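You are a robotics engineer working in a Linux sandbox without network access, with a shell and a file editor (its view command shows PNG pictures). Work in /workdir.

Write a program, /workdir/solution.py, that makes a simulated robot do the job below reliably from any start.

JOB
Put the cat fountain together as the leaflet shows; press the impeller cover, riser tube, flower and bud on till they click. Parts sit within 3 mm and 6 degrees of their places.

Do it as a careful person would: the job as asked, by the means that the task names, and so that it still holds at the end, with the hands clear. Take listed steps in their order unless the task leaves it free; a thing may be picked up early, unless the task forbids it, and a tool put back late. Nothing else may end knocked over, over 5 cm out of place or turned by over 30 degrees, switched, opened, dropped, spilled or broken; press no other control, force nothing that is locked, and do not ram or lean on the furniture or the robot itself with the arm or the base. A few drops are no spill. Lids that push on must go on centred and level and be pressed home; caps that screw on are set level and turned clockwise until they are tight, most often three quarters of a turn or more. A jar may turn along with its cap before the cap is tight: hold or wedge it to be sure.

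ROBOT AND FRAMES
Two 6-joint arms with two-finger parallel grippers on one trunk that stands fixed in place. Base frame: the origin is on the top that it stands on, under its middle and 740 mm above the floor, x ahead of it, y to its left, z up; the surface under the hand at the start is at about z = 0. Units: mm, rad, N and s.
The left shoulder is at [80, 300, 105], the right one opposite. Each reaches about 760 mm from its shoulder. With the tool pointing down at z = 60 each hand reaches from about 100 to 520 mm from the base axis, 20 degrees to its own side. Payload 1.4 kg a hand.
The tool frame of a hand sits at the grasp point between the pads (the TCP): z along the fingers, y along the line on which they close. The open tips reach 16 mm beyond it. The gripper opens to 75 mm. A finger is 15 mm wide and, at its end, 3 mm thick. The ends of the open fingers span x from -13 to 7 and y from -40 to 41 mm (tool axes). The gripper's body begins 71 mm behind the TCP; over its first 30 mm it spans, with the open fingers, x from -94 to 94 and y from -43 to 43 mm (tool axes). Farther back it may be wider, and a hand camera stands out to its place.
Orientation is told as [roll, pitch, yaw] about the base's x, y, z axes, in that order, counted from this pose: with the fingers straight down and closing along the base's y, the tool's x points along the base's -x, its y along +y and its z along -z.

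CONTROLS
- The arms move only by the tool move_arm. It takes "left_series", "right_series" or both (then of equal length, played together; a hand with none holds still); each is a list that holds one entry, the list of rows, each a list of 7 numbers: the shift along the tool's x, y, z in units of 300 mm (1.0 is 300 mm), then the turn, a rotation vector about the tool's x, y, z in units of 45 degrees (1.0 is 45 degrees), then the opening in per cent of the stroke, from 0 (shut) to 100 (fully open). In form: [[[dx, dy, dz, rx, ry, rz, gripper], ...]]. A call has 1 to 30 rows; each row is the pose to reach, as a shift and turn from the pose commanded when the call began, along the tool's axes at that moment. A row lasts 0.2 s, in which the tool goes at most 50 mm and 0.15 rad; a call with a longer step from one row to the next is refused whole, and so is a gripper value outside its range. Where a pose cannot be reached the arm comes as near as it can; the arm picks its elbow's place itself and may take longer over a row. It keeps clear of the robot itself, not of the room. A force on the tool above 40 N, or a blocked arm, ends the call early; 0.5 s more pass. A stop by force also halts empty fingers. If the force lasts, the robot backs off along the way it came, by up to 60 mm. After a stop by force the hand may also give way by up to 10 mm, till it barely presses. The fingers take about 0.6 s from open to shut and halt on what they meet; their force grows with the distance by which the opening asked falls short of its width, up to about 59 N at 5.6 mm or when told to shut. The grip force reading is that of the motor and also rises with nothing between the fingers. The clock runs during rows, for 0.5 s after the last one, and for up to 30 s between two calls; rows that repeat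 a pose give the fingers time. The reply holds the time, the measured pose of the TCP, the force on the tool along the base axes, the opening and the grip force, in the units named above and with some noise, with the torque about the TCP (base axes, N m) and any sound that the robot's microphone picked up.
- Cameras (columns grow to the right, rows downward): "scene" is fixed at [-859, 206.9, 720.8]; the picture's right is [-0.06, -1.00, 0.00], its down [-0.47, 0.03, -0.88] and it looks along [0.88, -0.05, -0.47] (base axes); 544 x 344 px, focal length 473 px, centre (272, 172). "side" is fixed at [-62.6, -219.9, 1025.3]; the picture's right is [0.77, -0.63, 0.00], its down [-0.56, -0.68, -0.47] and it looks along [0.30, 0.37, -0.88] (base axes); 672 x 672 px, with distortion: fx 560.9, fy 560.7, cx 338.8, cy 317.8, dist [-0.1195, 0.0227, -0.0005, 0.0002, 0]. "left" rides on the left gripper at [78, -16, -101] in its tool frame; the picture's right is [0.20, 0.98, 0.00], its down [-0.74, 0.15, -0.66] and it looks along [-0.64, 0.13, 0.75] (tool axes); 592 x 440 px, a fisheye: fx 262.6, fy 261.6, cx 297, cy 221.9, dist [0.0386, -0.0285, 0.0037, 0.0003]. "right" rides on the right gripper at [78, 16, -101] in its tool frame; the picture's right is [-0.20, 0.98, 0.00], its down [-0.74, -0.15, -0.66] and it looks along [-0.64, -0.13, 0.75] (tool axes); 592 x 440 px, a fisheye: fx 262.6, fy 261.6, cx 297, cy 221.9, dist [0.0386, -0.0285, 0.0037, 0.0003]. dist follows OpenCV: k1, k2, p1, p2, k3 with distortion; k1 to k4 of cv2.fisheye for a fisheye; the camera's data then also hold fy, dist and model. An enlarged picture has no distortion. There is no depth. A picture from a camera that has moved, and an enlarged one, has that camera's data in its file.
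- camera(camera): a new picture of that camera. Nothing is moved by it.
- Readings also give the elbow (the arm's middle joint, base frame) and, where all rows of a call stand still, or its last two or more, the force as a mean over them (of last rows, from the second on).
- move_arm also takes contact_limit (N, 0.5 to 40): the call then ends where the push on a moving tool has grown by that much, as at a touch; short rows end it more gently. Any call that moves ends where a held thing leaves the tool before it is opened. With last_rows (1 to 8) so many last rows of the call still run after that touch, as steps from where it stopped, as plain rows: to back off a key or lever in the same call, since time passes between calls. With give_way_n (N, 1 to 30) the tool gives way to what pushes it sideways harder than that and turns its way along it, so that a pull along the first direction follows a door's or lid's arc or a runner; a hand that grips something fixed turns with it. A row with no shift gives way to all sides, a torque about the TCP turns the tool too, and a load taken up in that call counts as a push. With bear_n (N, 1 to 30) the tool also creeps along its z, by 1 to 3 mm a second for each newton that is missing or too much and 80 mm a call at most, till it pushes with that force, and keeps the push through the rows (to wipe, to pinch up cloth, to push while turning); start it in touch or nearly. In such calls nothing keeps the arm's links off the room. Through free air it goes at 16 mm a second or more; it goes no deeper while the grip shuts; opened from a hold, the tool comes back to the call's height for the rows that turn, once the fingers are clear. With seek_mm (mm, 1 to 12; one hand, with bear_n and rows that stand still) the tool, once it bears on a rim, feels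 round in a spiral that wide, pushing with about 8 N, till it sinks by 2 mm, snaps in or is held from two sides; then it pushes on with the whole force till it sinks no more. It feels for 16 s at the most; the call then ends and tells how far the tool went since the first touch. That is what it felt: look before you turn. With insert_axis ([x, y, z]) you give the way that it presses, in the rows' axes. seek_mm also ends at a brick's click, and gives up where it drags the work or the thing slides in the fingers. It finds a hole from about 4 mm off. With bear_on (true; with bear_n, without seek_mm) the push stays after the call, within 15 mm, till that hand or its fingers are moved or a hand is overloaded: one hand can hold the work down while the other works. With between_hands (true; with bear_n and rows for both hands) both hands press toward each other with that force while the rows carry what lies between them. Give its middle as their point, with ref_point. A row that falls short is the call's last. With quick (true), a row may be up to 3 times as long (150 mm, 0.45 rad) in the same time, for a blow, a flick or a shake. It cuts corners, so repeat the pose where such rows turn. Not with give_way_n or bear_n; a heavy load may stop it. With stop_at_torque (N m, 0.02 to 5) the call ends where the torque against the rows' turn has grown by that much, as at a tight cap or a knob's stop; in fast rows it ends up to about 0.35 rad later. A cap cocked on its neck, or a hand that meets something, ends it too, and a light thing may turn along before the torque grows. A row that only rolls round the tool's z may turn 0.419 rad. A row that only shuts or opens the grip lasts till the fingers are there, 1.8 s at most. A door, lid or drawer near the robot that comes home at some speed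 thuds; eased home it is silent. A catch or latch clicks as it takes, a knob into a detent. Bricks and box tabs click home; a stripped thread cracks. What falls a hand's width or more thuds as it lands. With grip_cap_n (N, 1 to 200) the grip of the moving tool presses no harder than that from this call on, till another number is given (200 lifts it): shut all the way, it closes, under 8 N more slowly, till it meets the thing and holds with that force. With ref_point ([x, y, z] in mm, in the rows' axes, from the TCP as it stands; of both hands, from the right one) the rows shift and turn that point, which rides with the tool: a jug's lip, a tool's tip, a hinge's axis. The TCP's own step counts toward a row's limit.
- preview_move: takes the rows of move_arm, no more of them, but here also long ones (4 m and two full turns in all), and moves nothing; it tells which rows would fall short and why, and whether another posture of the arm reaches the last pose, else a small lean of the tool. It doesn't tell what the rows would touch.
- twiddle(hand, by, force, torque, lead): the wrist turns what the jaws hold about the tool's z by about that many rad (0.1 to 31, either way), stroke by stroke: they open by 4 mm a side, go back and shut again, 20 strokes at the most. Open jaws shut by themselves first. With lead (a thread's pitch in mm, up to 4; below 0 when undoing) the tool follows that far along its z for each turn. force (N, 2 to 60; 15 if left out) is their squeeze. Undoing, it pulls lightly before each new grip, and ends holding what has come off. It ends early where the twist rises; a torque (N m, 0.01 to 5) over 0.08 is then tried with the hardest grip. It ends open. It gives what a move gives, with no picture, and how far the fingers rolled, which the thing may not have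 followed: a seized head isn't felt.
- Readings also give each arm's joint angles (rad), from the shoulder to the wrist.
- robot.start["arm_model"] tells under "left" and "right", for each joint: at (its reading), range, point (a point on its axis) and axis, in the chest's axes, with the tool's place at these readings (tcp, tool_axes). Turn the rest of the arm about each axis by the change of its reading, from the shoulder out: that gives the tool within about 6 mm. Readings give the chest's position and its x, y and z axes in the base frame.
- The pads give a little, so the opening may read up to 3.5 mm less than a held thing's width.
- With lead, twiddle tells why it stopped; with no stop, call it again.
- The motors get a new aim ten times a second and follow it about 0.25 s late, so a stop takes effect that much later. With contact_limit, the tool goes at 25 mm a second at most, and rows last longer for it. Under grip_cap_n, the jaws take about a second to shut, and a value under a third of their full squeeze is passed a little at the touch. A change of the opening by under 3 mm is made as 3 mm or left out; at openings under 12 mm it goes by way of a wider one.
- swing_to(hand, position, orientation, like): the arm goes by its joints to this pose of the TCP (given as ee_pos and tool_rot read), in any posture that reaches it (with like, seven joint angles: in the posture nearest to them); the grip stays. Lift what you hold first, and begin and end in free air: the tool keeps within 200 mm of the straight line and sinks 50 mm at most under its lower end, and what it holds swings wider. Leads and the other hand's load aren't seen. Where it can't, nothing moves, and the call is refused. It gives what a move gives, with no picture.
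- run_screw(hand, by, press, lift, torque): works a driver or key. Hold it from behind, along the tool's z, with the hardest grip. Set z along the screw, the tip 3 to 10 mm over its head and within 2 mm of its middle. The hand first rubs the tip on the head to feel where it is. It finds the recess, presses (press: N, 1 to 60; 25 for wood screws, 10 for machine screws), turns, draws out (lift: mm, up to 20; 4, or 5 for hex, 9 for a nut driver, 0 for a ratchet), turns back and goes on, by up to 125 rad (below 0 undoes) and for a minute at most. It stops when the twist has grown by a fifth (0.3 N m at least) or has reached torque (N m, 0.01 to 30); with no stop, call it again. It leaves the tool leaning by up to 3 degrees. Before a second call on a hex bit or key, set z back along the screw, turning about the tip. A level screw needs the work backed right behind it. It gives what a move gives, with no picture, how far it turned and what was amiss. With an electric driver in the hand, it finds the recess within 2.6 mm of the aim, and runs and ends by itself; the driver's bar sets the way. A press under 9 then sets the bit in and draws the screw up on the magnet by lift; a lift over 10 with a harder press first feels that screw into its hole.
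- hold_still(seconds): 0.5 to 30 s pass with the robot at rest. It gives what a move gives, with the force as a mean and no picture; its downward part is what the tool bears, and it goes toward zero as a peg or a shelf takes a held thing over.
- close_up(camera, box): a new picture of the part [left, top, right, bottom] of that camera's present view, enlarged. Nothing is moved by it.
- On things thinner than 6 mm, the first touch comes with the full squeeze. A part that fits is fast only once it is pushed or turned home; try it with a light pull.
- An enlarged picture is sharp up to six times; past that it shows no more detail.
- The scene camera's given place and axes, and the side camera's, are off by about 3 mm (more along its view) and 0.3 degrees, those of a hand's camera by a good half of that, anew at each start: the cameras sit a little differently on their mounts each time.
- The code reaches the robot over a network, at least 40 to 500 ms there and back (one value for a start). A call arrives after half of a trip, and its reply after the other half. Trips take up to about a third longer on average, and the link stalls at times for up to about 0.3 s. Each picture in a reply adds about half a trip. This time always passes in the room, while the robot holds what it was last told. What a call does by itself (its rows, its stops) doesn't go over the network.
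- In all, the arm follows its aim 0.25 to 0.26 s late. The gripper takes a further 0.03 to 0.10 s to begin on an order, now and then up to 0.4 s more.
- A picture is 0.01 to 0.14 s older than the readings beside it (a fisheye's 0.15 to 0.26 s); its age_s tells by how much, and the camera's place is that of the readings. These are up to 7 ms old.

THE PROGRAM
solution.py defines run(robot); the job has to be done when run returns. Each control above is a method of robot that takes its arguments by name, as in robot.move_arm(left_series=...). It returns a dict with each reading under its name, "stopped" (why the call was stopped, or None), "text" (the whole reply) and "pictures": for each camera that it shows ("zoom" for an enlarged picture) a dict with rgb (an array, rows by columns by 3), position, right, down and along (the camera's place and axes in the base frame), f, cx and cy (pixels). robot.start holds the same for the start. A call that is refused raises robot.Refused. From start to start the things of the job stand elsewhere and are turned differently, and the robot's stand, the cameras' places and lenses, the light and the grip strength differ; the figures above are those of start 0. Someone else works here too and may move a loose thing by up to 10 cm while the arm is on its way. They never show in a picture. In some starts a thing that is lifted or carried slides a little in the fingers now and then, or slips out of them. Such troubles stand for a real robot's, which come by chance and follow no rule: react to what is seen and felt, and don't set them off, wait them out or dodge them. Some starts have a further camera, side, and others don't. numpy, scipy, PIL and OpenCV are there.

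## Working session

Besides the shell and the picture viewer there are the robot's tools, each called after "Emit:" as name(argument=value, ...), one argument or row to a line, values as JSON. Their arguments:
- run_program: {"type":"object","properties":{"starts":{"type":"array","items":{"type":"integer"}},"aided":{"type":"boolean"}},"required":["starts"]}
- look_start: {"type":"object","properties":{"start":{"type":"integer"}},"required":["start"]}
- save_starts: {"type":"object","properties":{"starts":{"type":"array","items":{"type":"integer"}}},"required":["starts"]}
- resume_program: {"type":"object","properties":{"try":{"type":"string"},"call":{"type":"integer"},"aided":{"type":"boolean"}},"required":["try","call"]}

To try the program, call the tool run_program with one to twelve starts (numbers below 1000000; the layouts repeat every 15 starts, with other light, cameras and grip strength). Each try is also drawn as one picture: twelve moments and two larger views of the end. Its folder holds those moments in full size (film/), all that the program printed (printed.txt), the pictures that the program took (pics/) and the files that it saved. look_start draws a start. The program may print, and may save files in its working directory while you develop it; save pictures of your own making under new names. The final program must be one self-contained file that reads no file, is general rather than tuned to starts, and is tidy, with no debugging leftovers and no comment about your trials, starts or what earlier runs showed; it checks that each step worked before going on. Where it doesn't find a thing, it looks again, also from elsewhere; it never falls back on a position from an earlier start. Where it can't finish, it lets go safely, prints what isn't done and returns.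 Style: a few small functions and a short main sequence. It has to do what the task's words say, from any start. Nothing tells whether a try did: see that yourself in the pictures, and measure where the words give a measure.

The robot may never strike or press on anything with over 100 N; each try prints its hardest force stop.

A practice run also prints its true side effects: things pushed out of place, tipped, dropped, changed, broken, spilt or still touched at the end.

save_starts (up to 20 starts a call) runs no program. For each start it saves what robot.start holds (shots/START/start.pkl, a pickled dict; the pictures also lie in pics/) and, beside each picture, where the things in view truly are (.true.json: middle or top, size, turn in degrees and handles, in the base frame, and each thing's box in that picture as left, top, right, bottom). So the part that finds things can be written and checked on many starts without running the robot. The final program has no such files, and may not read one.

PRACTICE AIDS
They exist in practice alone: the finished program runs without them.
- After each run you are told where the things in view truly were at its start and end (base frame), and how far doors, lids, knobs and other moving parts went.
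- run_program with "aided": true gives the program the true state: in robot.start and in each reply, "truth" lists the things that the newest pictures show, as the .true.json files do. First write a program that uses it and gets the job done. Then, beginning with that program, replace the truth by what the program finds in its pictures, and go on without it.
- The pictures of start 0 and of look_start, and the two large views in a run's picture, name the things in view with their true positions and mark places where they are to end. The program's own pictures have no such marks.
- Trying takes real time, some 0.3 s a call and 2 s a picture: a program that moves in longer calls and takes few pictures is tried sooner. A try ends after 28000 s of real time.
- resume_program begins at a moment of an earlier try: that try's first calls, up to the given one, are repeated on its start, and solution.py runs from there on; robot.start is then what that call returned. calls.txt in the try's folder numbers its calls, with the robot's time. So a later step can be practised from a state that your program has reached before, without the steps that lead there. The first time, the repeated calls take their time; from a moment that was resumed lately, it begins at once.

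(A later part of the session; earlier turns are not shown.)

```bash
cd /workdir && ls && cat build.sh && wc -l src/*.py
```

```text
__pycache__
build.sh
ck.txt
dev.py
dims.py
ed.py
fountain.py
harness.py
lay.py
lg.sh
m.py
old
pics
poses.pkl
rf.py
runs
shots
sol_dev.py
solution.py
src
start0
t.py
t1.py
t2.py
t3.py
t4.py
t5.py
tj.py
tp.py
tt.py
v
#!/bin/bash
# joins src/*.py into fountain.py
cd /workdir && cat src/[a-z]_*.py > fountain.py
   59 src/a_base.py
  295 src/b_arm.py
  122 src/c_parts.py
  121 src/d_see.py
  170 src/e_plan.py
  179 src/g_act.py
  946 total
```

```bash
cd /workdir && cat src/a_base.py src/b_arm.py
```

```text
"""Puts the cat fountain together, guided by the two hand cameras.

Poses are 4 x 4 matrices in mm. A part's frame lies in the middle of its underside. A hand's frame lies at its TCP,
with z up along the wrist, y along the closing line and the camera on the side of -x.
"""
import collections
import copy
import itertools

import cv2
import numpy as np
from numpy.linalg import inv, norm
from scipy.spatial.distance import cdist
from scipy.spatial.transform import Rotation


class Trouble(Exception):
    """A step did not work."""


# ---------------------------------------------------------------- geometry

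UP = np.array([0, 0, 1.0])


def pose(shift=(0, 0, 0), turn=(0, 0, 0)):
    T = np.eye(4)
    T[:3, :3], T[:3, 3] = cv2.Rodrigues(np.array(turn, float))[0], shift
    return T


def place(x=0, y=0, z=0, yaw=0):
    return pose((x, y, z), (0, 0, yaw))


def twist(T):
    return np.r_[T[:3, 3], Rotation.from_matrix(T[:3, :3]).as_rotvec()]


def apply(T, points):
    return points @ T[:3, :3].T + T[:3, 3]


def unit(v):
    return v / (norm(v, axis=-1, keepdims=True) + 1e-12)


def yaw_of(T):
    return np.arctan2(T[1, 0] - T[0, 1], T[0, 0] + T[1, 1])


def lean_of(T):
    return np.degrees(np.arccos(np.clip(T[2, 2], -1, 1)))


def grid(*axes):
    return np.stack(np.meshgrid(*axes, indexing='ij'), -1).reshape(-1, len(axes)).astype(float)


# ---------------------------------------------------------------- the arms

AXES = np.eye(3)[[2, 1, 1, 1, 0, 2]]
LINKS = np.array([[20, 0, 105], [0, 0, 264], [245, 0, 60], [0, 0, -74], [0, 0, 0], [-44, 0, -166.25]])
LIMITS = np.array([[-2.58, -1.536, -1.536, -3.107, -1.536, -2.06], [2.58, 2.06, 1.483, -0.035, 1.536, 2.06]])
MASSES = np.array([0, 1.2, 0.85, 0.46, 0.35, 0.35])                # kg, in the middle of each link
SAG = np.radians([0, 0.05, 0.07, 0.3, 1.35, 0]) * 9.81e-3          # rad for each kg mm about a joint
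PLAY = np.radians([0.15, 0, 0, 0, 0, 0])                           # between motor and link
STIFFNESS = np.array([80, 80, 80, 10, 10, 10]) * 1e3               # N mm for each rad
FRICTION = np.array([6, 12, 16, 14, 13, 11]) * 1e-3                # rad by which a moving joint trails its aim
ERRORS = np.array([(0, 0.7), (0, 0.7), (0.5, 0.9), (-0.1, 0.2), (-0.9, 0.3), (0, 0.1),   # mean and spread (mm, degrees) of:
                   (0, 0.4), (0.3, 0.4), (-0.5, 0.4), (0.5, 2.5), (0, 1.5), (0, 2.5),    # first place of the TCP, lean of the
                   *[(0, 1.8)] * 3, *[(0, 0.17)] * 3])                                   # foot, joints, mount of the camera
FINGER = [(-16, 6, 3), (-8, 13, 4), (0, 20, 5), (12, 32, 9), (24, 44, 14), (36, 60, 19), (48, 95, 24), (62, 95, 25),
          (82, 95, 25)]                                            # z, far edge, thickness


def chain(q):
    """The hand's pose and the joints' places and axes, in the frame of the arm's foot."""
    T, points, axes = np.eye(4), [np.zeros(3)], []
    for axis, link, angle in zip(AXES, LINKS, q):
        T = T @ pose(turn=axis * angle)
        T[:3, 3] = apply(T, link)
        points.append(T[:3, 3])
        axes.append(T[:3, :3] @ axis)
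    return T, np.array(points), np.array(axes)


def angles(T):
    """The inverse of chain; not a number where the pose lies too far off."""
    wrist = apply(T, -LINKS[5])
    swing = np.arctan2(wrist[1], wrist[0])
    R = place(yaw=-swing) @ T
    pitch = np.arctan2(R[0, 2], R[2, 2])
    x, z = np.hypot(*wrist[:2]) - 20 + 74 * np.sin(pitch), wrist[2] - 105 + 74 * np.cos(pitch)
    cosine = (264 ** 2 + x * x + z * z - LINKS[2] @ LINKS[2]) / (528 * np.hypot(x, z))
    upper = np.arctan2(x, z) - (np.arccos(cosine) if cosine < 1 else np.nan)
    fore = np.arctan2(60, 245) - np.arctan2(z - 264 * np.cos(upper), x - 264 * np.sin(upper))
    return np.array([swing, upper, fore - upper, pitch - fore, -np.arcsin(R[1, 2]), np.arctan2(R[1, 0], R[1, 1])])


def sag(q):
    _, points, axes = chain(q)
    levers = np.cross((points[1:] + points[:-1]) / 2 - points[:-1, None], axes[:, None])[..., 2]
    return SAG * (np.triu(levers) @ MASSES)


def between(a, b, pace=1):
    """Postures from a to b, so close that one row gets from each to the next."""
    count = 1
    while True:
        steps = np.diff([chain(q)[0] for q in np.linspace(a, b, count + 1)], axis=0)
        size = max(norm(steps[:, :3, 3], axis=1).max() / 46, norm(steps[:, :3, :3], axis=(1, 2)).max() / 0.198) / pace
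        if size < 1:
            return list(np.linspace(a, b, count + 1)[1:])
        count = int(count * size) + 1


def finger_points(opening, side):
    return np.array([(x, side * (opening / 2 + y), z) for z, edge, thick in FINGER
                     for x in np.linspace(-6, edge, 2 + edge // 12) for y in (0, thick)])


class Arm:
    """One arm: what it reads, what it was last told, and how far its readings are from the truth."""

    def __init__(self, robot, name):
        self.robot, self.name, self.side = robot, name, 1 if name == 'left' else -1
        self.foot, self.mirror = place(60, 300 * self.side), np.array([self.side, 1, 1, 1, self.side, self.side])
        self.lead = np.array([-FRICTION, FRICTION])
        self.grip, self.load, self.held, self.other, self.parked = 75, None, None, None, None
        self.trailing = np.zeros(6)
        self.read(robot.start)
        self.aim = self.first = self.trailing = self.q
        self.told_mount = inv(self.foot @ chain(self.q)[0]) @ camera_pose(robot.start['pictures'][name])
        self.correct(np.zeros(len(ERRORS)))

    def correct(self, sizes):
        """Takes on these errors, each given in units of its usual spread."""
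        e = (ERRORS[:, 0] + ERRORS[:, 1] * sizes).reshape(6, 3)
        self.offsets, self.mount = np.radians(e[2:4].ravel()), self.told_mount @ pose(e[4], np.radians(e[5]))
        self.base = self.foot @ pose(turn=np.radians(e[1]))
        self.base[:3, 3] += e[0] + (self.foot @ chain(self.first)[0] - self.hand(self.links(self.first)))[:3, 3]

    def read(self, reply):
        turn = Rotation.from_euler('xyz', reply[self.name + '_tool_rot']).as_rotvec()
        joints = np.array(reply[self.name + '_joint angles'])[[0, 1, 3, 4, 5, 6]] - np.radians([0, 0, 90, 90, 90, 0])
        joints *= [-self.side, 1, 1, 1, self.side, self.side]
        finer = angles(inv(self.foot) @ pose(reply[self.name + '_ee_pos'], turn))
        self.q = 0.7 * finer + 0.3 * joints if np.all(abs(finer - joints) < 0.008) else joints
        self.trailing = np.clip(self.trailing, self.q - PLAY, self.q + PLAY)
        self.opening, self.reply = reply[self.name + '_opening'], reply
        if self.load:
            self.load.pose = self.hand() @ self.held

    def links(self, q=None):
        """The angles of the links for these motor angles, or as they stand now."""
        return self.trailing + sag(self.q) if q is None else q + sag(q)

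    def hand(self, links=None):
        """The true pose of the hand."""
        return self.base @ chain((self.links() if links is None else links) + self.offsets)[0]

    def solve(self, T, margin=0.03):
        """The motor angles that truly bring the hand to T, or None."""
        q = angles(inv(self.base) @ T) - self.offsets
        return q - sag(q) if np.all(q > LIMITS[0] + margin) and np.all(q < LIMITS[1] - margin) else None

    def hand_balls(self, opening):
        """Balls (x, y, z, radius) that fill the hand, in its own frame."""
        groups = [(finger_points(opening, 1), 0), (finger_points(opening, -1), 0), (grid((4, 32, 60, 86), (-33, 0, 33), [72]), 11),
                  (grid([44], [0], (105, 135, 166)), 32), (grid((-45, -5), [-8 * self.side], [125]), 20),
                  (apply(self.mount, grid((-16, 0, 16), (-16, 16), (-29, 3))), 0)]
        return np.vstack([np.c_[points, radius + 3 * (points[:, 2] > 5)] for points, radius in groups])

    def arm_balls(self, q):
        """Balls that fill the arm from the upper arm to the wrist."""
        _, points, axes = chain(q + self.offsets)
        middles = [*np.linspace(points[1], points[2], 7)[3:], *np.linspace(points[2], points[3], 7)[1:], points[4] + 60 * axes[4]]
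        return np.c_[apply(self.base, np.array(middles)), [42] * 10 + [48]]

    def swing(self, q):
        """A move by the joints, after which the arm's aim is known exactly."""
        T = self.foot @ chain(q)[0]
        self.read(self.robot.swing_to(hand=self.name, position=T[:3, 3].tolist(),
                                      orientation=Rotation.from_matrix(T[:3, :3]).as_euler('xyz').tolist()))
        self.aim = q

    def send(self, aims, **options):
        """Plays the aims as rows, with more rows between those that lie far apart. Returns the replies' text."""
        rows, text = [q for a, b in zip([self.aim, *aims], aims) for q in between(a, b)], ''
        for k in range(0, len(rows), 30):
            origin = inv(chain(self.aim)[0])
            scale = np.array([-300, 300, -300, -np.pi / 4, np.pi / 4, -np.pi / 4])
            series = [[*map(float, twist(origin @ chain(q)[0]) / scale), float(self.grip / 0.75)] for q in rows[k:k + 30]]
            self.read(self.robot.move_arm(**{self.name + '_series': [series]}, **options))
            self.aim, text = rows[k:k + 30][-1], text + self.reply['text']
            if self.reply['stopped']:
                self.aim = self.q
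                break
        return text

    def follow(self, path, force=0, **options):
        """Goes through these motor angles, with each joint's aim ahead by what its friction takes."""
        path = np.array([self.q, *path])
        steps = np.diff(path, axis=0)
        ways = np.clip(steps / 0.0007, -1, 1)
        leads = self.lead.mean(0) + ways * (self.lead[1] - self.lead[0]) / 2
        aims = path[1:] + leads + np.outer(np.linspace(0, 1, len(path))[1:], self.bearing(force))
        text = self.send([path[0] + 0.8 * leads[0], *aims, *[aims[-1]] * (3 if abs(steps[-1]).max() > 0.04 else 1)], **options)
        if not force and not self.reply['stopped']:
            moved = (self.q - path[max(len(path) - 4, 0)]) * ways[-1] > 0.0015
            for j in np.flatnonzero(abs(ways[-1]) == 1):
                k, short = int(ways[-1, j] > 0), path[-1, j] - self.q[j]
                self.lead[k, j] += np.clip(short, -0.006, 0.006) * (0.25 if moved[j] else 0.3)
        return text

    def fingers(self, opening, **options):
        self.grip = opening
        self.send([self.aim] * 2, **options)

    def line(self, goal, step=20):
        """Motor angles along the straight way from here to the goal."""
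        start = self.hand()
        way = twist(inv(start) @ goal)
        shares = np.linspace(0, 1, 2 + int(max(norm(way[:3]), 200 * norm(way[3:])) / step))[1:]
        path = [self.solve(start @ pose(*(way * s).reshape(2, 3)), 0) for s in shares]
        if path[-1] is None:
            raise Trouble('the %s arm does not reach' % self.name)
        return [q for q in path if q is not None]

    def levers(self, point):
        """How the point moves, and how the hand turns about the vertical, with each joint."""
        _, points, axes = chain(self.links() + self.offsets)
        axes = axes @ self.base[:3, :3].T
        return np.vstack([np.cross(axes, point - apply(self.base, points[:-1])).T, axes[:, 2]])

    def bearing(self, force):
        """By how much the aim has to lie ahead for the hand to press straight down with this force."""
        return -force * self.levers(self.hand()[:3, 3])[2] / STIFFNESS

    def rest(self):
        """Brings the aim back to where the joints are, so that their friction holds them."""
        self.send([self.q + self.lead.mean(0)])

    def nudge(self, goal, tip, within, twisted=0.1, spare=0):
        """Brings the tip (a point of the hand) to where it lies at the goal, with the wrist and the shoulder alone.

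        With spare it stays about that far above, from where the shoulder alone takes it to the goal.
        """
        ways = np.zeros(6)
        for count in range(24):
            T, wanted = self.hand(), np.zeros(6)
            miss, levers = np.r_[apply(goal, tip) - apply(T, tip), yaw_of(goal @ inv(T))], self.levers(apply(T, tip))
            joints = [1, 3, 4, 5][:3 + (abs(miss[3]) > twisted)]
            wanted[joints] = np.linalg.solve(levers[:len(joints), joints], miss[:len(joints)])
            wanted[1] += spare / levers[2, 1]
            limits = np.array([0, max(spare / 2, 0.8), 0, within, within, 0]) * (1 + count / 12)
            wanted = np.clip(wanted, -0.06, 0.06) * (abs(wanted) * norm(levers[:3], axis=0) > limits)
            if not wanted.any():
                break
            again, ways = np.sign(wanted) * ways > 0, np.sign(wanted)
            fresh = self.q + self.lead.mean(0) + 0.7 * ways * FRICTION + 0.8 * wanted
            self.send([np.where(again, self.aim + ways * np.maximum(0.6 * abs(wanted), 0.002), fresh)])
        note('nudged', count, miss)

    def look(self, point=None, radius=0):
        """A picture: the whole view, or a close-up of what lies within the radius of the point."""
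        if point is None:
            return View(self, self.robot.camera(camera=self.name)['pictures'][self.name])
        lens = self.robot.start['pictures'][self.name]
        middle = apply(inv(self.hand() @ self.mount), point)
        spots = pixels(lens, middle + radius * unit(grid(*[(-1, 0, 1)] * 3)))
        size = np.array(lens['rgb'].shape[1::-1])
        half = np.clip(np.ptp(spots, axis=0).max() / 2, 40, 170)
        centre = np.clip((spots.min(0) + spots.max(0)) / 2, half, size - half)
        box = [int(v) for v in (*(centre - half), *(centre + half))]
        return View(self, self.robot.close_up(camera=self.name, box=box)['pictures']['zoom'])


# ---------------------------------------------------------------- pictures

def camera_pose(picture):
    axes = np.array([picture['right'], picture['down'], picture['along']]).T
    return pose(picture['position'], Rotation.from_matrix(axes).as_rotvec())


def bend(lens, angle):
    return np.polyval([*lens['dist'][::-1], 1], angle ** 2)


def pixels(lens, points):
    """Where points of the camera's frame show in its picture."""
    if lens.get('model') == 'fisheye':
        angle = np.arctan2(norm(points[..., :2], axis=-1), points[..., 2])[..., None]
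        flat = unit(points[..., :2]) * angle * bend(lens, np.minimum(angle, 1.6))
    else:
        flat = points[..., :2] / np.maximum(points[..., 2:], 1e-3)
    return flat * [lens['f'], lens.get('fy', lens['f'])] + [lens['cx'] - 0.5, lens['cy'] - 0.5]


def rays(lens, spots):
    """The inverse of pixels, for a fisheye."""
    flat = (spots + 0.5 - [lens['cx'], lens['cy']]) / [lens['f'], lens['fy']]
    angle = radius = norm(flat, axis=1, keepdims=True)
    for _ in range(6):
        angle = radius / bend(lens, angle)
    return np.c_[unit(flat) * np.sin(angle), np.cos(angle)]


def sample(image, spots):
    """The image's values at these pixels."""
    flat = spots.reshape(-1, 2).astype(np.float32)
    rows = np.pad(flat, ((0, 1000 - len(flat) % 1000), (0, 0))).reshape(-1, 1000, 2)
    values = cv2.remap(image, rows, None, cv2.INTER_LINEAR, borderMode=cv2.BORDER_REPLICATE)
    return values.reshape(-1, *image.shape[2:])[:len(flat)].reshape(spots.shape[:-1] + image.shape[2:])


class View:
    """A hand camera's picture with the posture that it was taken in."""

    def __init__(self, arm, picture):
        change = angles(inv(arm.foot) @ camera_pose(picture) @ inv(arm.told_mount)) - arm.q
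        self.arm, self.lens, self.rgb = arm, picture, picture['rgb']
        self.links = arm.links() + (0.45 * change if np.all(abs(change) < 0.01) else 0)
        self.pose, self.lines = arm.hand(self.links) @ arm.mount, None
        self.clear = cv2.circle(np.zeros((800, 800), np.uint8), (400, 400), 370, 1, -1)
        body = grid((-8, 95), (-66, 66), (58, 130))
        for block in (body, *(finger_points(arm.opening, side) for side in (1, -1))):
            corners = apply(inv(arm.mount), block)
            cv2.fillConvexPoly(self.clear, cv2.convexHull(np.int32(400 + 200 * corners[:, :2] / corners[:, 2:])), 0)
        self.clear = cv2.erode(self.clear, np.ones((7, 7)))

    def tones(self, blur):
        return cv2.GaussianBlur(np.sqrt(self.rgb.astype(np.float32) + 8), (0, 0), blur)

    def grain(self):
        """Thin lines where the picture has edges, holding the cosine and sine of twice their direction."""
        if self.lines is None:
            down, right = np.gradient(self.tones(1), axis=(0, 1))
            field = np.dstack([(down ** 2 - right ** 2).sum(2), -2 * (down * right).sum(2)])
            self.lines = field / (cv2.dilate(norm(field, axis=2), np.ones((5, 5))) + 0.015)[..., None]
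        return self.lines

    def project(self, points):
        return pixels(self.lens, apply(inv(self.pose), points))

    def shows(self, points):
        """Which of the points lie in the picture and not behind the gripper."""
        local = apply(inv(self.pose), points)
        spots = pixels(self.lens, local)
        framed = np.all((spots > 3) & (spots < np.array(self.rgb.shape[1::-1]) - 4), axis=-1)
        return framed & (sample(self.clear, 400 + 200 * local[..., :2] / np.maximum(local[..., 2:], 1e-3)) > 0)
```

```bash
cd /workdir && cat src/c_parts.py src/d_see.py
```

```text
# ---------------------------------------------------------------- the parts

def slab(length, width, corner, low, high, wall=0, x=0, y=0, yaw=0, dome=0):
    """An upright prism with rounded corners, hollow if it has a wall. One without height is a marking."""
    return [(x, y, yaw, length / 2 - corner, width / 2 - corner, corner, low, high, wall or np.inf, dome)]


def disc(radius, low, high, inner=0, x=0, dome=0):
    return slab(2 * radius, 2 * radius, radius, low, high, inner and radius - inner, x, dome=dome)


def around(count, shape, centre=0, phase=0):
    """Copies of the shape, evenly spaced round a point on the x axis."""
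    return [(*apply(place(centre, yaw=turn), np.array([x, y, 0]))[:2], yaw + turn, *rest)
            for x, y, yaw, *rest in shape for turn in (np.arange(count) + phase) * 2 * np.pi / count]


def sieve(z):
    return around(2, disc(1.8, z, z, x=54) + around(6, disc(1.8, z, z, x=9), 54) + around(12, disc(1.8, z, z, x=18), 54))


SHAPES = {
    'basin': slab(190, 150, 30, 0, 96, 4) + slab(182, 142, 26, 0, 8)
    + around(2, slab(7, 88, 0, 8, 66, x=87.5) + slab(38.5, 7, 0, 8, 66, y=67.5))
    + around(2, slab(3, 50, 0, 8, 16, x=39.5) + slab(29, 3, 0, 8, 16, x=26.5, y=23.5) + slab(29, 3, 0, 8, 16, x=26.5, y=-23.5), -21),
    'pump': slab(74, 42, 6, 0, 30) + disc(11.7, 30, 35, 7, x=-15) + disc(6, 30, 41.5, x=21) + disc(4, 44.5, 44.5, x=21),
    'impeller': disc(6.5, 0, 17) + disc(9.8, 17, 19) + disc(3, 19, 28) + around(3, slab(19.6, 1.5, 0, 19, 28)),
    'cover': disc(16, 0, 19) + disc(15.5, 19, 21) + around(6, disc(1.4, 21, 21, x=5)) + around(12, disc(1.4, 21, 21, x=10.5)),
    'sleeve': disc(23.5, 0.5, 23.5, 16.7),
    'tube': disc(9, 0, 94, 6.3),
    'deck': slab(179, 139, 24, 0, 4) + disc(16, 4, 22, 9.6) + around(2, disc(27.7, 4, 9, 25.5, x=54)) + sieve(4.2),
    'filter': disc(24.4, 0, 15.5) + disc(21, 16.2, 16.2) + disc(5.2, 16.3, 16.3),
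    'dish': slab(194, 154, 32, 6, 16, 2) + slab(190, 150, 30, 6, 9.3) + disc(16, 9.3, 25, 9.6) + sieve(9.4),
    'flower': disc(13, 0, 15) + disc(16, 15, 19) + around(8, disc(9.5, 15, 19, x=17.5), phase=0.5)
    + disc(6, 19, 27) + disc(4.4, 29, 29),
    'bud': disc(11.5, 0, 18, dome=8.5),
    'stand': slab(130, 60, 0, 0, 5.5) + disc(10, 5.5, 12.5, 7.2, x=-32) + disc(5, 5.5, 24, x=32),
}


def depth(shape, points):
    """How far the points lie outside the shape."""
    px, py, pz = np.moveaxis(points, -1, 0)[..., None]
    x, y, yaw, a, b, r, low, high, wall, dome = shape[shape[:, 7] > shape[:, 6]].T
    u = abs((px - x) * np.cos(yaw) + (py - y) * np.sin(yaw)) - a
    v = abs((py - y) * np.cos(yaw) - (px - x) * np.sin(yaw)) - b
    side = np.hypot(np.maximum(u, 0), np.maximum(v, 0)) + np.minimum(np.maximum(u, v), 0) - r
    u, v = np.maximum(side, -side - wall), np.maximum(low - pz, pz - high + dome)
    return (np.hypot(np.maximum(u, 0), np.maximum(v, 0)) + np.minimum(np.maximum(u, v), 0)).min(-1)


def rim(a, b, r, count):
    """Points round a rounded rectangle, each with the way out."""
    for k in range(count):
        out, then = (np.array([np.cos(t), np.sin(t), 0]) for t in (k + np.array([0.5, 1.5])) * 2 * np.pi / count)
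        corner, run = np.sign(out) * [a, b, 0], (np.sign(then) - np.sign(out)) * [a, b, 0]
        if r or count > 40:
            yield corner + r * out, out
        for share in np.linspace(0, 1, int(1.6 * norm(run) ** 0.5) + 2)[1:-1] if count <= 40 else ():
            yield corner + r * unit(out + then) + share * run, unit(out + then)


def outline(shape):
    """Points on a shape's sharp edges, with their direction, and on its sides, with the way that these face."""
    found, none = [], np.zeros(3)
    for x, y, yaw, a, b, r, low, high, wall, dome in shape:
        own = []
        for radius, sign in [(r, 1), (r - wall, -1)][:1 + (wall < np.inf)]:
            for p, out in rim(a, b, radius, 4 * int(np.clip(radius, 1, 10))):
                for z, inward in {high: -1, low: 1}.items() if not dome else [(low, 1)]:
                    own.append((p + z * UP, np.cross(UP, out), none, sign * out + inward * UP))
        for p, out in rim(a, b, r, 48):
            own += [(p + z * UP, none, out, out) for z in np.linspace(low, high - dome, int(1.6 * (high - low) ** 0.5))[1:-1]]
            own += [(p * np.cos(t) + (high - dome + dome * np.sin(t)) * UP, none,
                     unit(dome * np.cos(t) * out + r * np.sin(t) * UP), out) for t in np.arange(0.04, 1.5, 0.07) if dome]
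        found += list(apply(place(yaw=yaw), np.array(own)) + [(x, y, 0), none, none, none])
    points, along, facing, beside = np.array(found).transpose(1, 0, 2)
    bare = depth(shape, points + 0.3 * beside) > 0
    return points[bare], along[bare], facing[bare]


class Part:
    """A thing in the room: its shape and where it is."""

    def __init__(self, kind, T, shape=None):
        self.kind, self.pose, self.shape = kind, T, np.array(shape or SHAPES[kind], float)
        self.outline = outline(self.shape)
        self.height = self.shape[:, 7].max()
        self.radius = norm(self.outline[0] - self.height / 2 * UP, axis=1).max()

    def at(self, T):
        twin = copy.copy(self)
        twin.pose = T
        return twin

    def middle(self):
        return apply(self.pose, self.height / 2 * UP)


def distance(parts, points, most=60):
    """How far each point lies from the nearest of the parts."""
    least = np.full(points.shape[:-1], float(most))
    for part in parts:
        near = norm(points - part.middle(), axis=-1) < part.radius + most
        if near.any():
            least[near] = np.minimum(least[near], depth(part.shape, apply(inv(part.pose), points[near])))
    return least


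def in_sight(parts, points, eye):
    """Which of the points no part hides from the eye."""
    gone, free = np.full(len(points), 0.7), np.ones(len(points), bool)
    way, length = unit(eye - points), norm(eye - points, axis=1)
    for _ in range(40):
        on = np.flatnonzero(free & (gone < length))
        if not len(on):
            break
        gap = distance(parts, points[on] + way[on] * gone[on, None])
        free[on], gone[on] = gap > -0.08, gone[on] + np.maximum(gap, 1 + 0.04 * gone[on])
    return free


# ---------------------------------------------------------------- measuring

def edges_in(view, part, parts):
    """The part's edge points that the view shows, and their directions, in the part's frame."""
    points, along, facing = part.outline
    sight = unit(apply(inv(part.pose), view.pose[:3, 3]) - points)
    keep = np.flatnonzero(abs((facing * sight).sum(1)) <= np.where(facing[:, 2] > 0, 0.04, 0.066 * norm(sight[:, :2], axis=1)))
    keep = keep[view.shows(apply(part.pose, points[keep]))]
    keep = keep[in_sight(parts, apply(part.pose, points[keep]), view.pose[:3, 3])]
    return points[keep], (along + np.cross(facing, sight))[keep]


def trace(view, part, parts, reach):
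    """Seeks up to reach mm across each of the part's edges for the four strongest steps in colour.

    Returns how each edge point moves with the part's pose, the steps' offsets (mm) and weights, and a pixel's size.
    """
    points, along = edges_in(view, part, parts)
    spots = view.project(apply(part.pose, points))
    along = unit(view.project(apply(part.pose, points + 0.01 * along)) - spots)
    across = along[:, ::-1] * [1, -1]
    slope = np.stack([((view.project(apply(part.pose, points + 0.01 * e)) - spots) * across).sum(1) for e in np.eye(3)], 1)
    pixel, slope = 0.01 / norm(slope, axis=1), unit(slope)
    step = np.maximum(reach / 30 / pixel, 0.4)[:, None]
    image = view.tones(0.6 * max(np.median([*step.flat, 1]), 1.2))
    line = spots[:, None] + (step * np.arange(-32, 33))[..., None] * across[:, None]
    colour = sum(sample(image, line + k * (np.maximum(step, 1) * along)[:, None]) for k in (-1.5, 0, 1.5)) / 3
    change = norm(colour[:, 2:] - colour[:, :-2], axis=2)
    before, here, after = change[:, :-2], change[:, 1:-1], change[:, 2:]
    offset = (np.arange(-30, 31) + 0.5 * (after - before) / np.maximum(2 * here - before - after, 1e-6)) * step
    weight = here ** 2 / (here ** 2 + 0.2 ** 2) * (here > before) * (here >= after) * (abs(offset) < reach / pixel[:, None] + 2)
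    best = np.argsort(-weight, axis=1)[:, :4]
    return (np.c_[slope, np.cross(points, slope)], np.take_along_axis(offset, best, 1) * pixel[:, None],
            np.take_along_axis(weight, best, 1), pixel)


def likeness(part, view, parts, moves, blur):
    """For each of the moves of the part (twists in its frame), how well the view's edges run along its own."""
    points, along = edges_in(view, part, parts)
    points, along = points[::1 + len(points) // 250], along[::1 + len(points) // 250]
    turns = Rotation.from_rotvec(moves[:, 3:]).as_matrix().transpose(0, 2, 1)
    spots, ahead = (view.project(apply(part.pose, p @ turns + moves[:, None, :3])) for p in (points, points + 0.01 * along))
    size = max(blur * view.lens['f'] / norm(part.middle() - view.pose[:3, 3]), 0.7)
    grain = sample(cv2.GaussianBlur(view.grain(), (0, 0), size), spots) * size
    return ((grain @ [1, -1j]) * (unit(ahead - spots) @ [1, 1j]) ** 2).real.sum(1)


def fit(part, views, parts, spread, frame=None):
    """Moves the part till its edges lie on those in the views. Returns the share of them that is found there.

    spread tells how far it may be off: mm along and degrees about the axes of frame (its own, if none is given).
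    """
    start, rng, parts = part.pose, np.random.default_rng(0), [part] + [p for p in parts if p is not part]
    F = np.eye(4) if frame is None else inv(start) @ frame
    basis = np.array([twist(F @ pose(*(1e-4 * e).reshape(2, 3)) @ inv(F)) * 1e4
                      for e in np.diag(np.r_[spread[:3], np.radians(spread[3:])])]).T
    doubt, best = max(*spread[:3], np.radians(max(spread[3:5])) * part.radius), np.zeros((1, 6))
    for share in (1, 0.3, 0.1)[:2 + (doubt > 2.5)]:
        tries = np.vstack([best, (best + share * rng.normal(size=(1 + int(2000 / len(views) / len(best)), *best.shape))).reshape(-1, 6)])
        score = sum(likeness(part, view, parts, tries @ basis.T, max(doubt * share / 3, 0.25)) for view in views)
        best = tries[np.argsort(score.max() * (tries ** 2).sum(1) / 100 - score)[:10]]
    x = best[0]
    part.pose = start @ pose(*(basis @ x).reshape(2, 3))
    for reach in (2.5, 1):
        slope, offset, weight, pixel = (np.concatenate(v) for v in zip(*(trace(v, part, parts, reach) for v in views)))
        if len(pixel) < 12:
            part.pose = start
            return 0
        slope = slope @ np.array([twist(inv(part.pose) @ start @ pose(*(basis @ (x + 1e-4 * e)).reshape(2, 3))) for e in np.eye(6)]).T * 1e4
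        offset, width = offset + (slope @ x)[:, None], np.hypot(reach / 12, 0.6 * pixel)
        for blur in (4, 4, 3, 3, 2, 2, 2, 2, 3):
            share = weight / (1 + ((offset - (slope @ x)[:, None]) / (blur * width[:, None])) ** 2) ** 2
            target, trust = offset[np.arange(len(share)), share.argmax(1)], share.max(1) / width ** 2 / 6
            x = np.linalg.solve(slope.T * trust @ slope + np.eye(6), slope.T @ (trust * target))
        part.pose = start @ pose(*(basis @ x).reshape(2, 3))
    return share.max(1).mean()


def matches(views):
    """Features that two views share: the two views' numbers and the two rays, for each."""
    sift, features, found = cv2.SIFT_create(1200, contrastThreshold=0.02), [], []
    for view in views:
        keys, codes = sift.detectAndCompute(cv2.cvtColor(view.rgb, cv2.COLOR_RGB2GRAY), None)
        ways = rays(view.lens, np.array([key.pt for key in keys]) - 0.25)
        keep = view.shows(apply(view.pose, ways))
        features.append((ways[keep], np.sqrt(codes / codes.sum(1, keepdims=True))[keep]))
    for (i, (u, a)), (j, (v, b)) in itertools.combinations(enumerate(features), 2):
        if min(len(u), len(v)) < 8:
            continue
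        alike = a @ b.T
        other, (second, first) = alike.argmax(1), 1 - np.sort(alike, 1)[:, -2:].T
        v = v[other]
        skew = np.cross(u @ views[i].pose[:3, :3].T, v @ views[j].pose[:3, :3].T) @ unit((views[i].pose - views[j].pose)[:3, 3])
        good = (first < 0.6 * second) & (alike.argmax(0)[other] == np.arange(len(u))) & (abs(skew) < 0.2)
        found += [(i, j, p, q) for p, q in zip(u[good], v[good])]
    return [np.array(column) for column in zip(*found)]


def calibrate(arms, views):
    """Finds the arms' errors: those with which the rays to shared features meet."""
    i, j, u, v = matches(views)
    crowd = 1 + np.bincount(i * len(views) + j)[i * len(views) + j] / 15

    def misses(x):
        for arm, sizes in zip(arms, x.reshape(2, -1)):
            arm.correct(sizes)
        for view in views:
            view.pose = view.arm.hand(view.links) @ view.arm.mount
        C = np.array([view.pose for view in views])
        p, q, base = np.einsum('nab,nb->na', C[i, :3, :3], u), np.einsum('nab,nb->na', C[j, :3, :3], v), (C[i] - C[j])[:, :3, 3]
        return (np.cross(p, q) * base).sum(1) / np.hypot(norm(np.cross(base, p), axis=1), norm(np.cross(base, q), axis=1))

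    x = np.zeros(36)
    for scale in np.r_[np.geomspace(0.08, 0.002, 22), [0.002] * 4]:
        miss = misses(x)
        slope = np.array([misses(x + 1e-4 * e) - miss for e in np.eye(36)]) * 1e4
        trust = 1 / (1 + (miss / scale) ** 2) ** 2 / scale ** 2 / crowd
        x -= np.linalg.solve(slope * trust @ slope.T + np.eye(36), slope @ (trust * miss) + x)
    return int((abs(misses(x)) < 0.003).sum())
```

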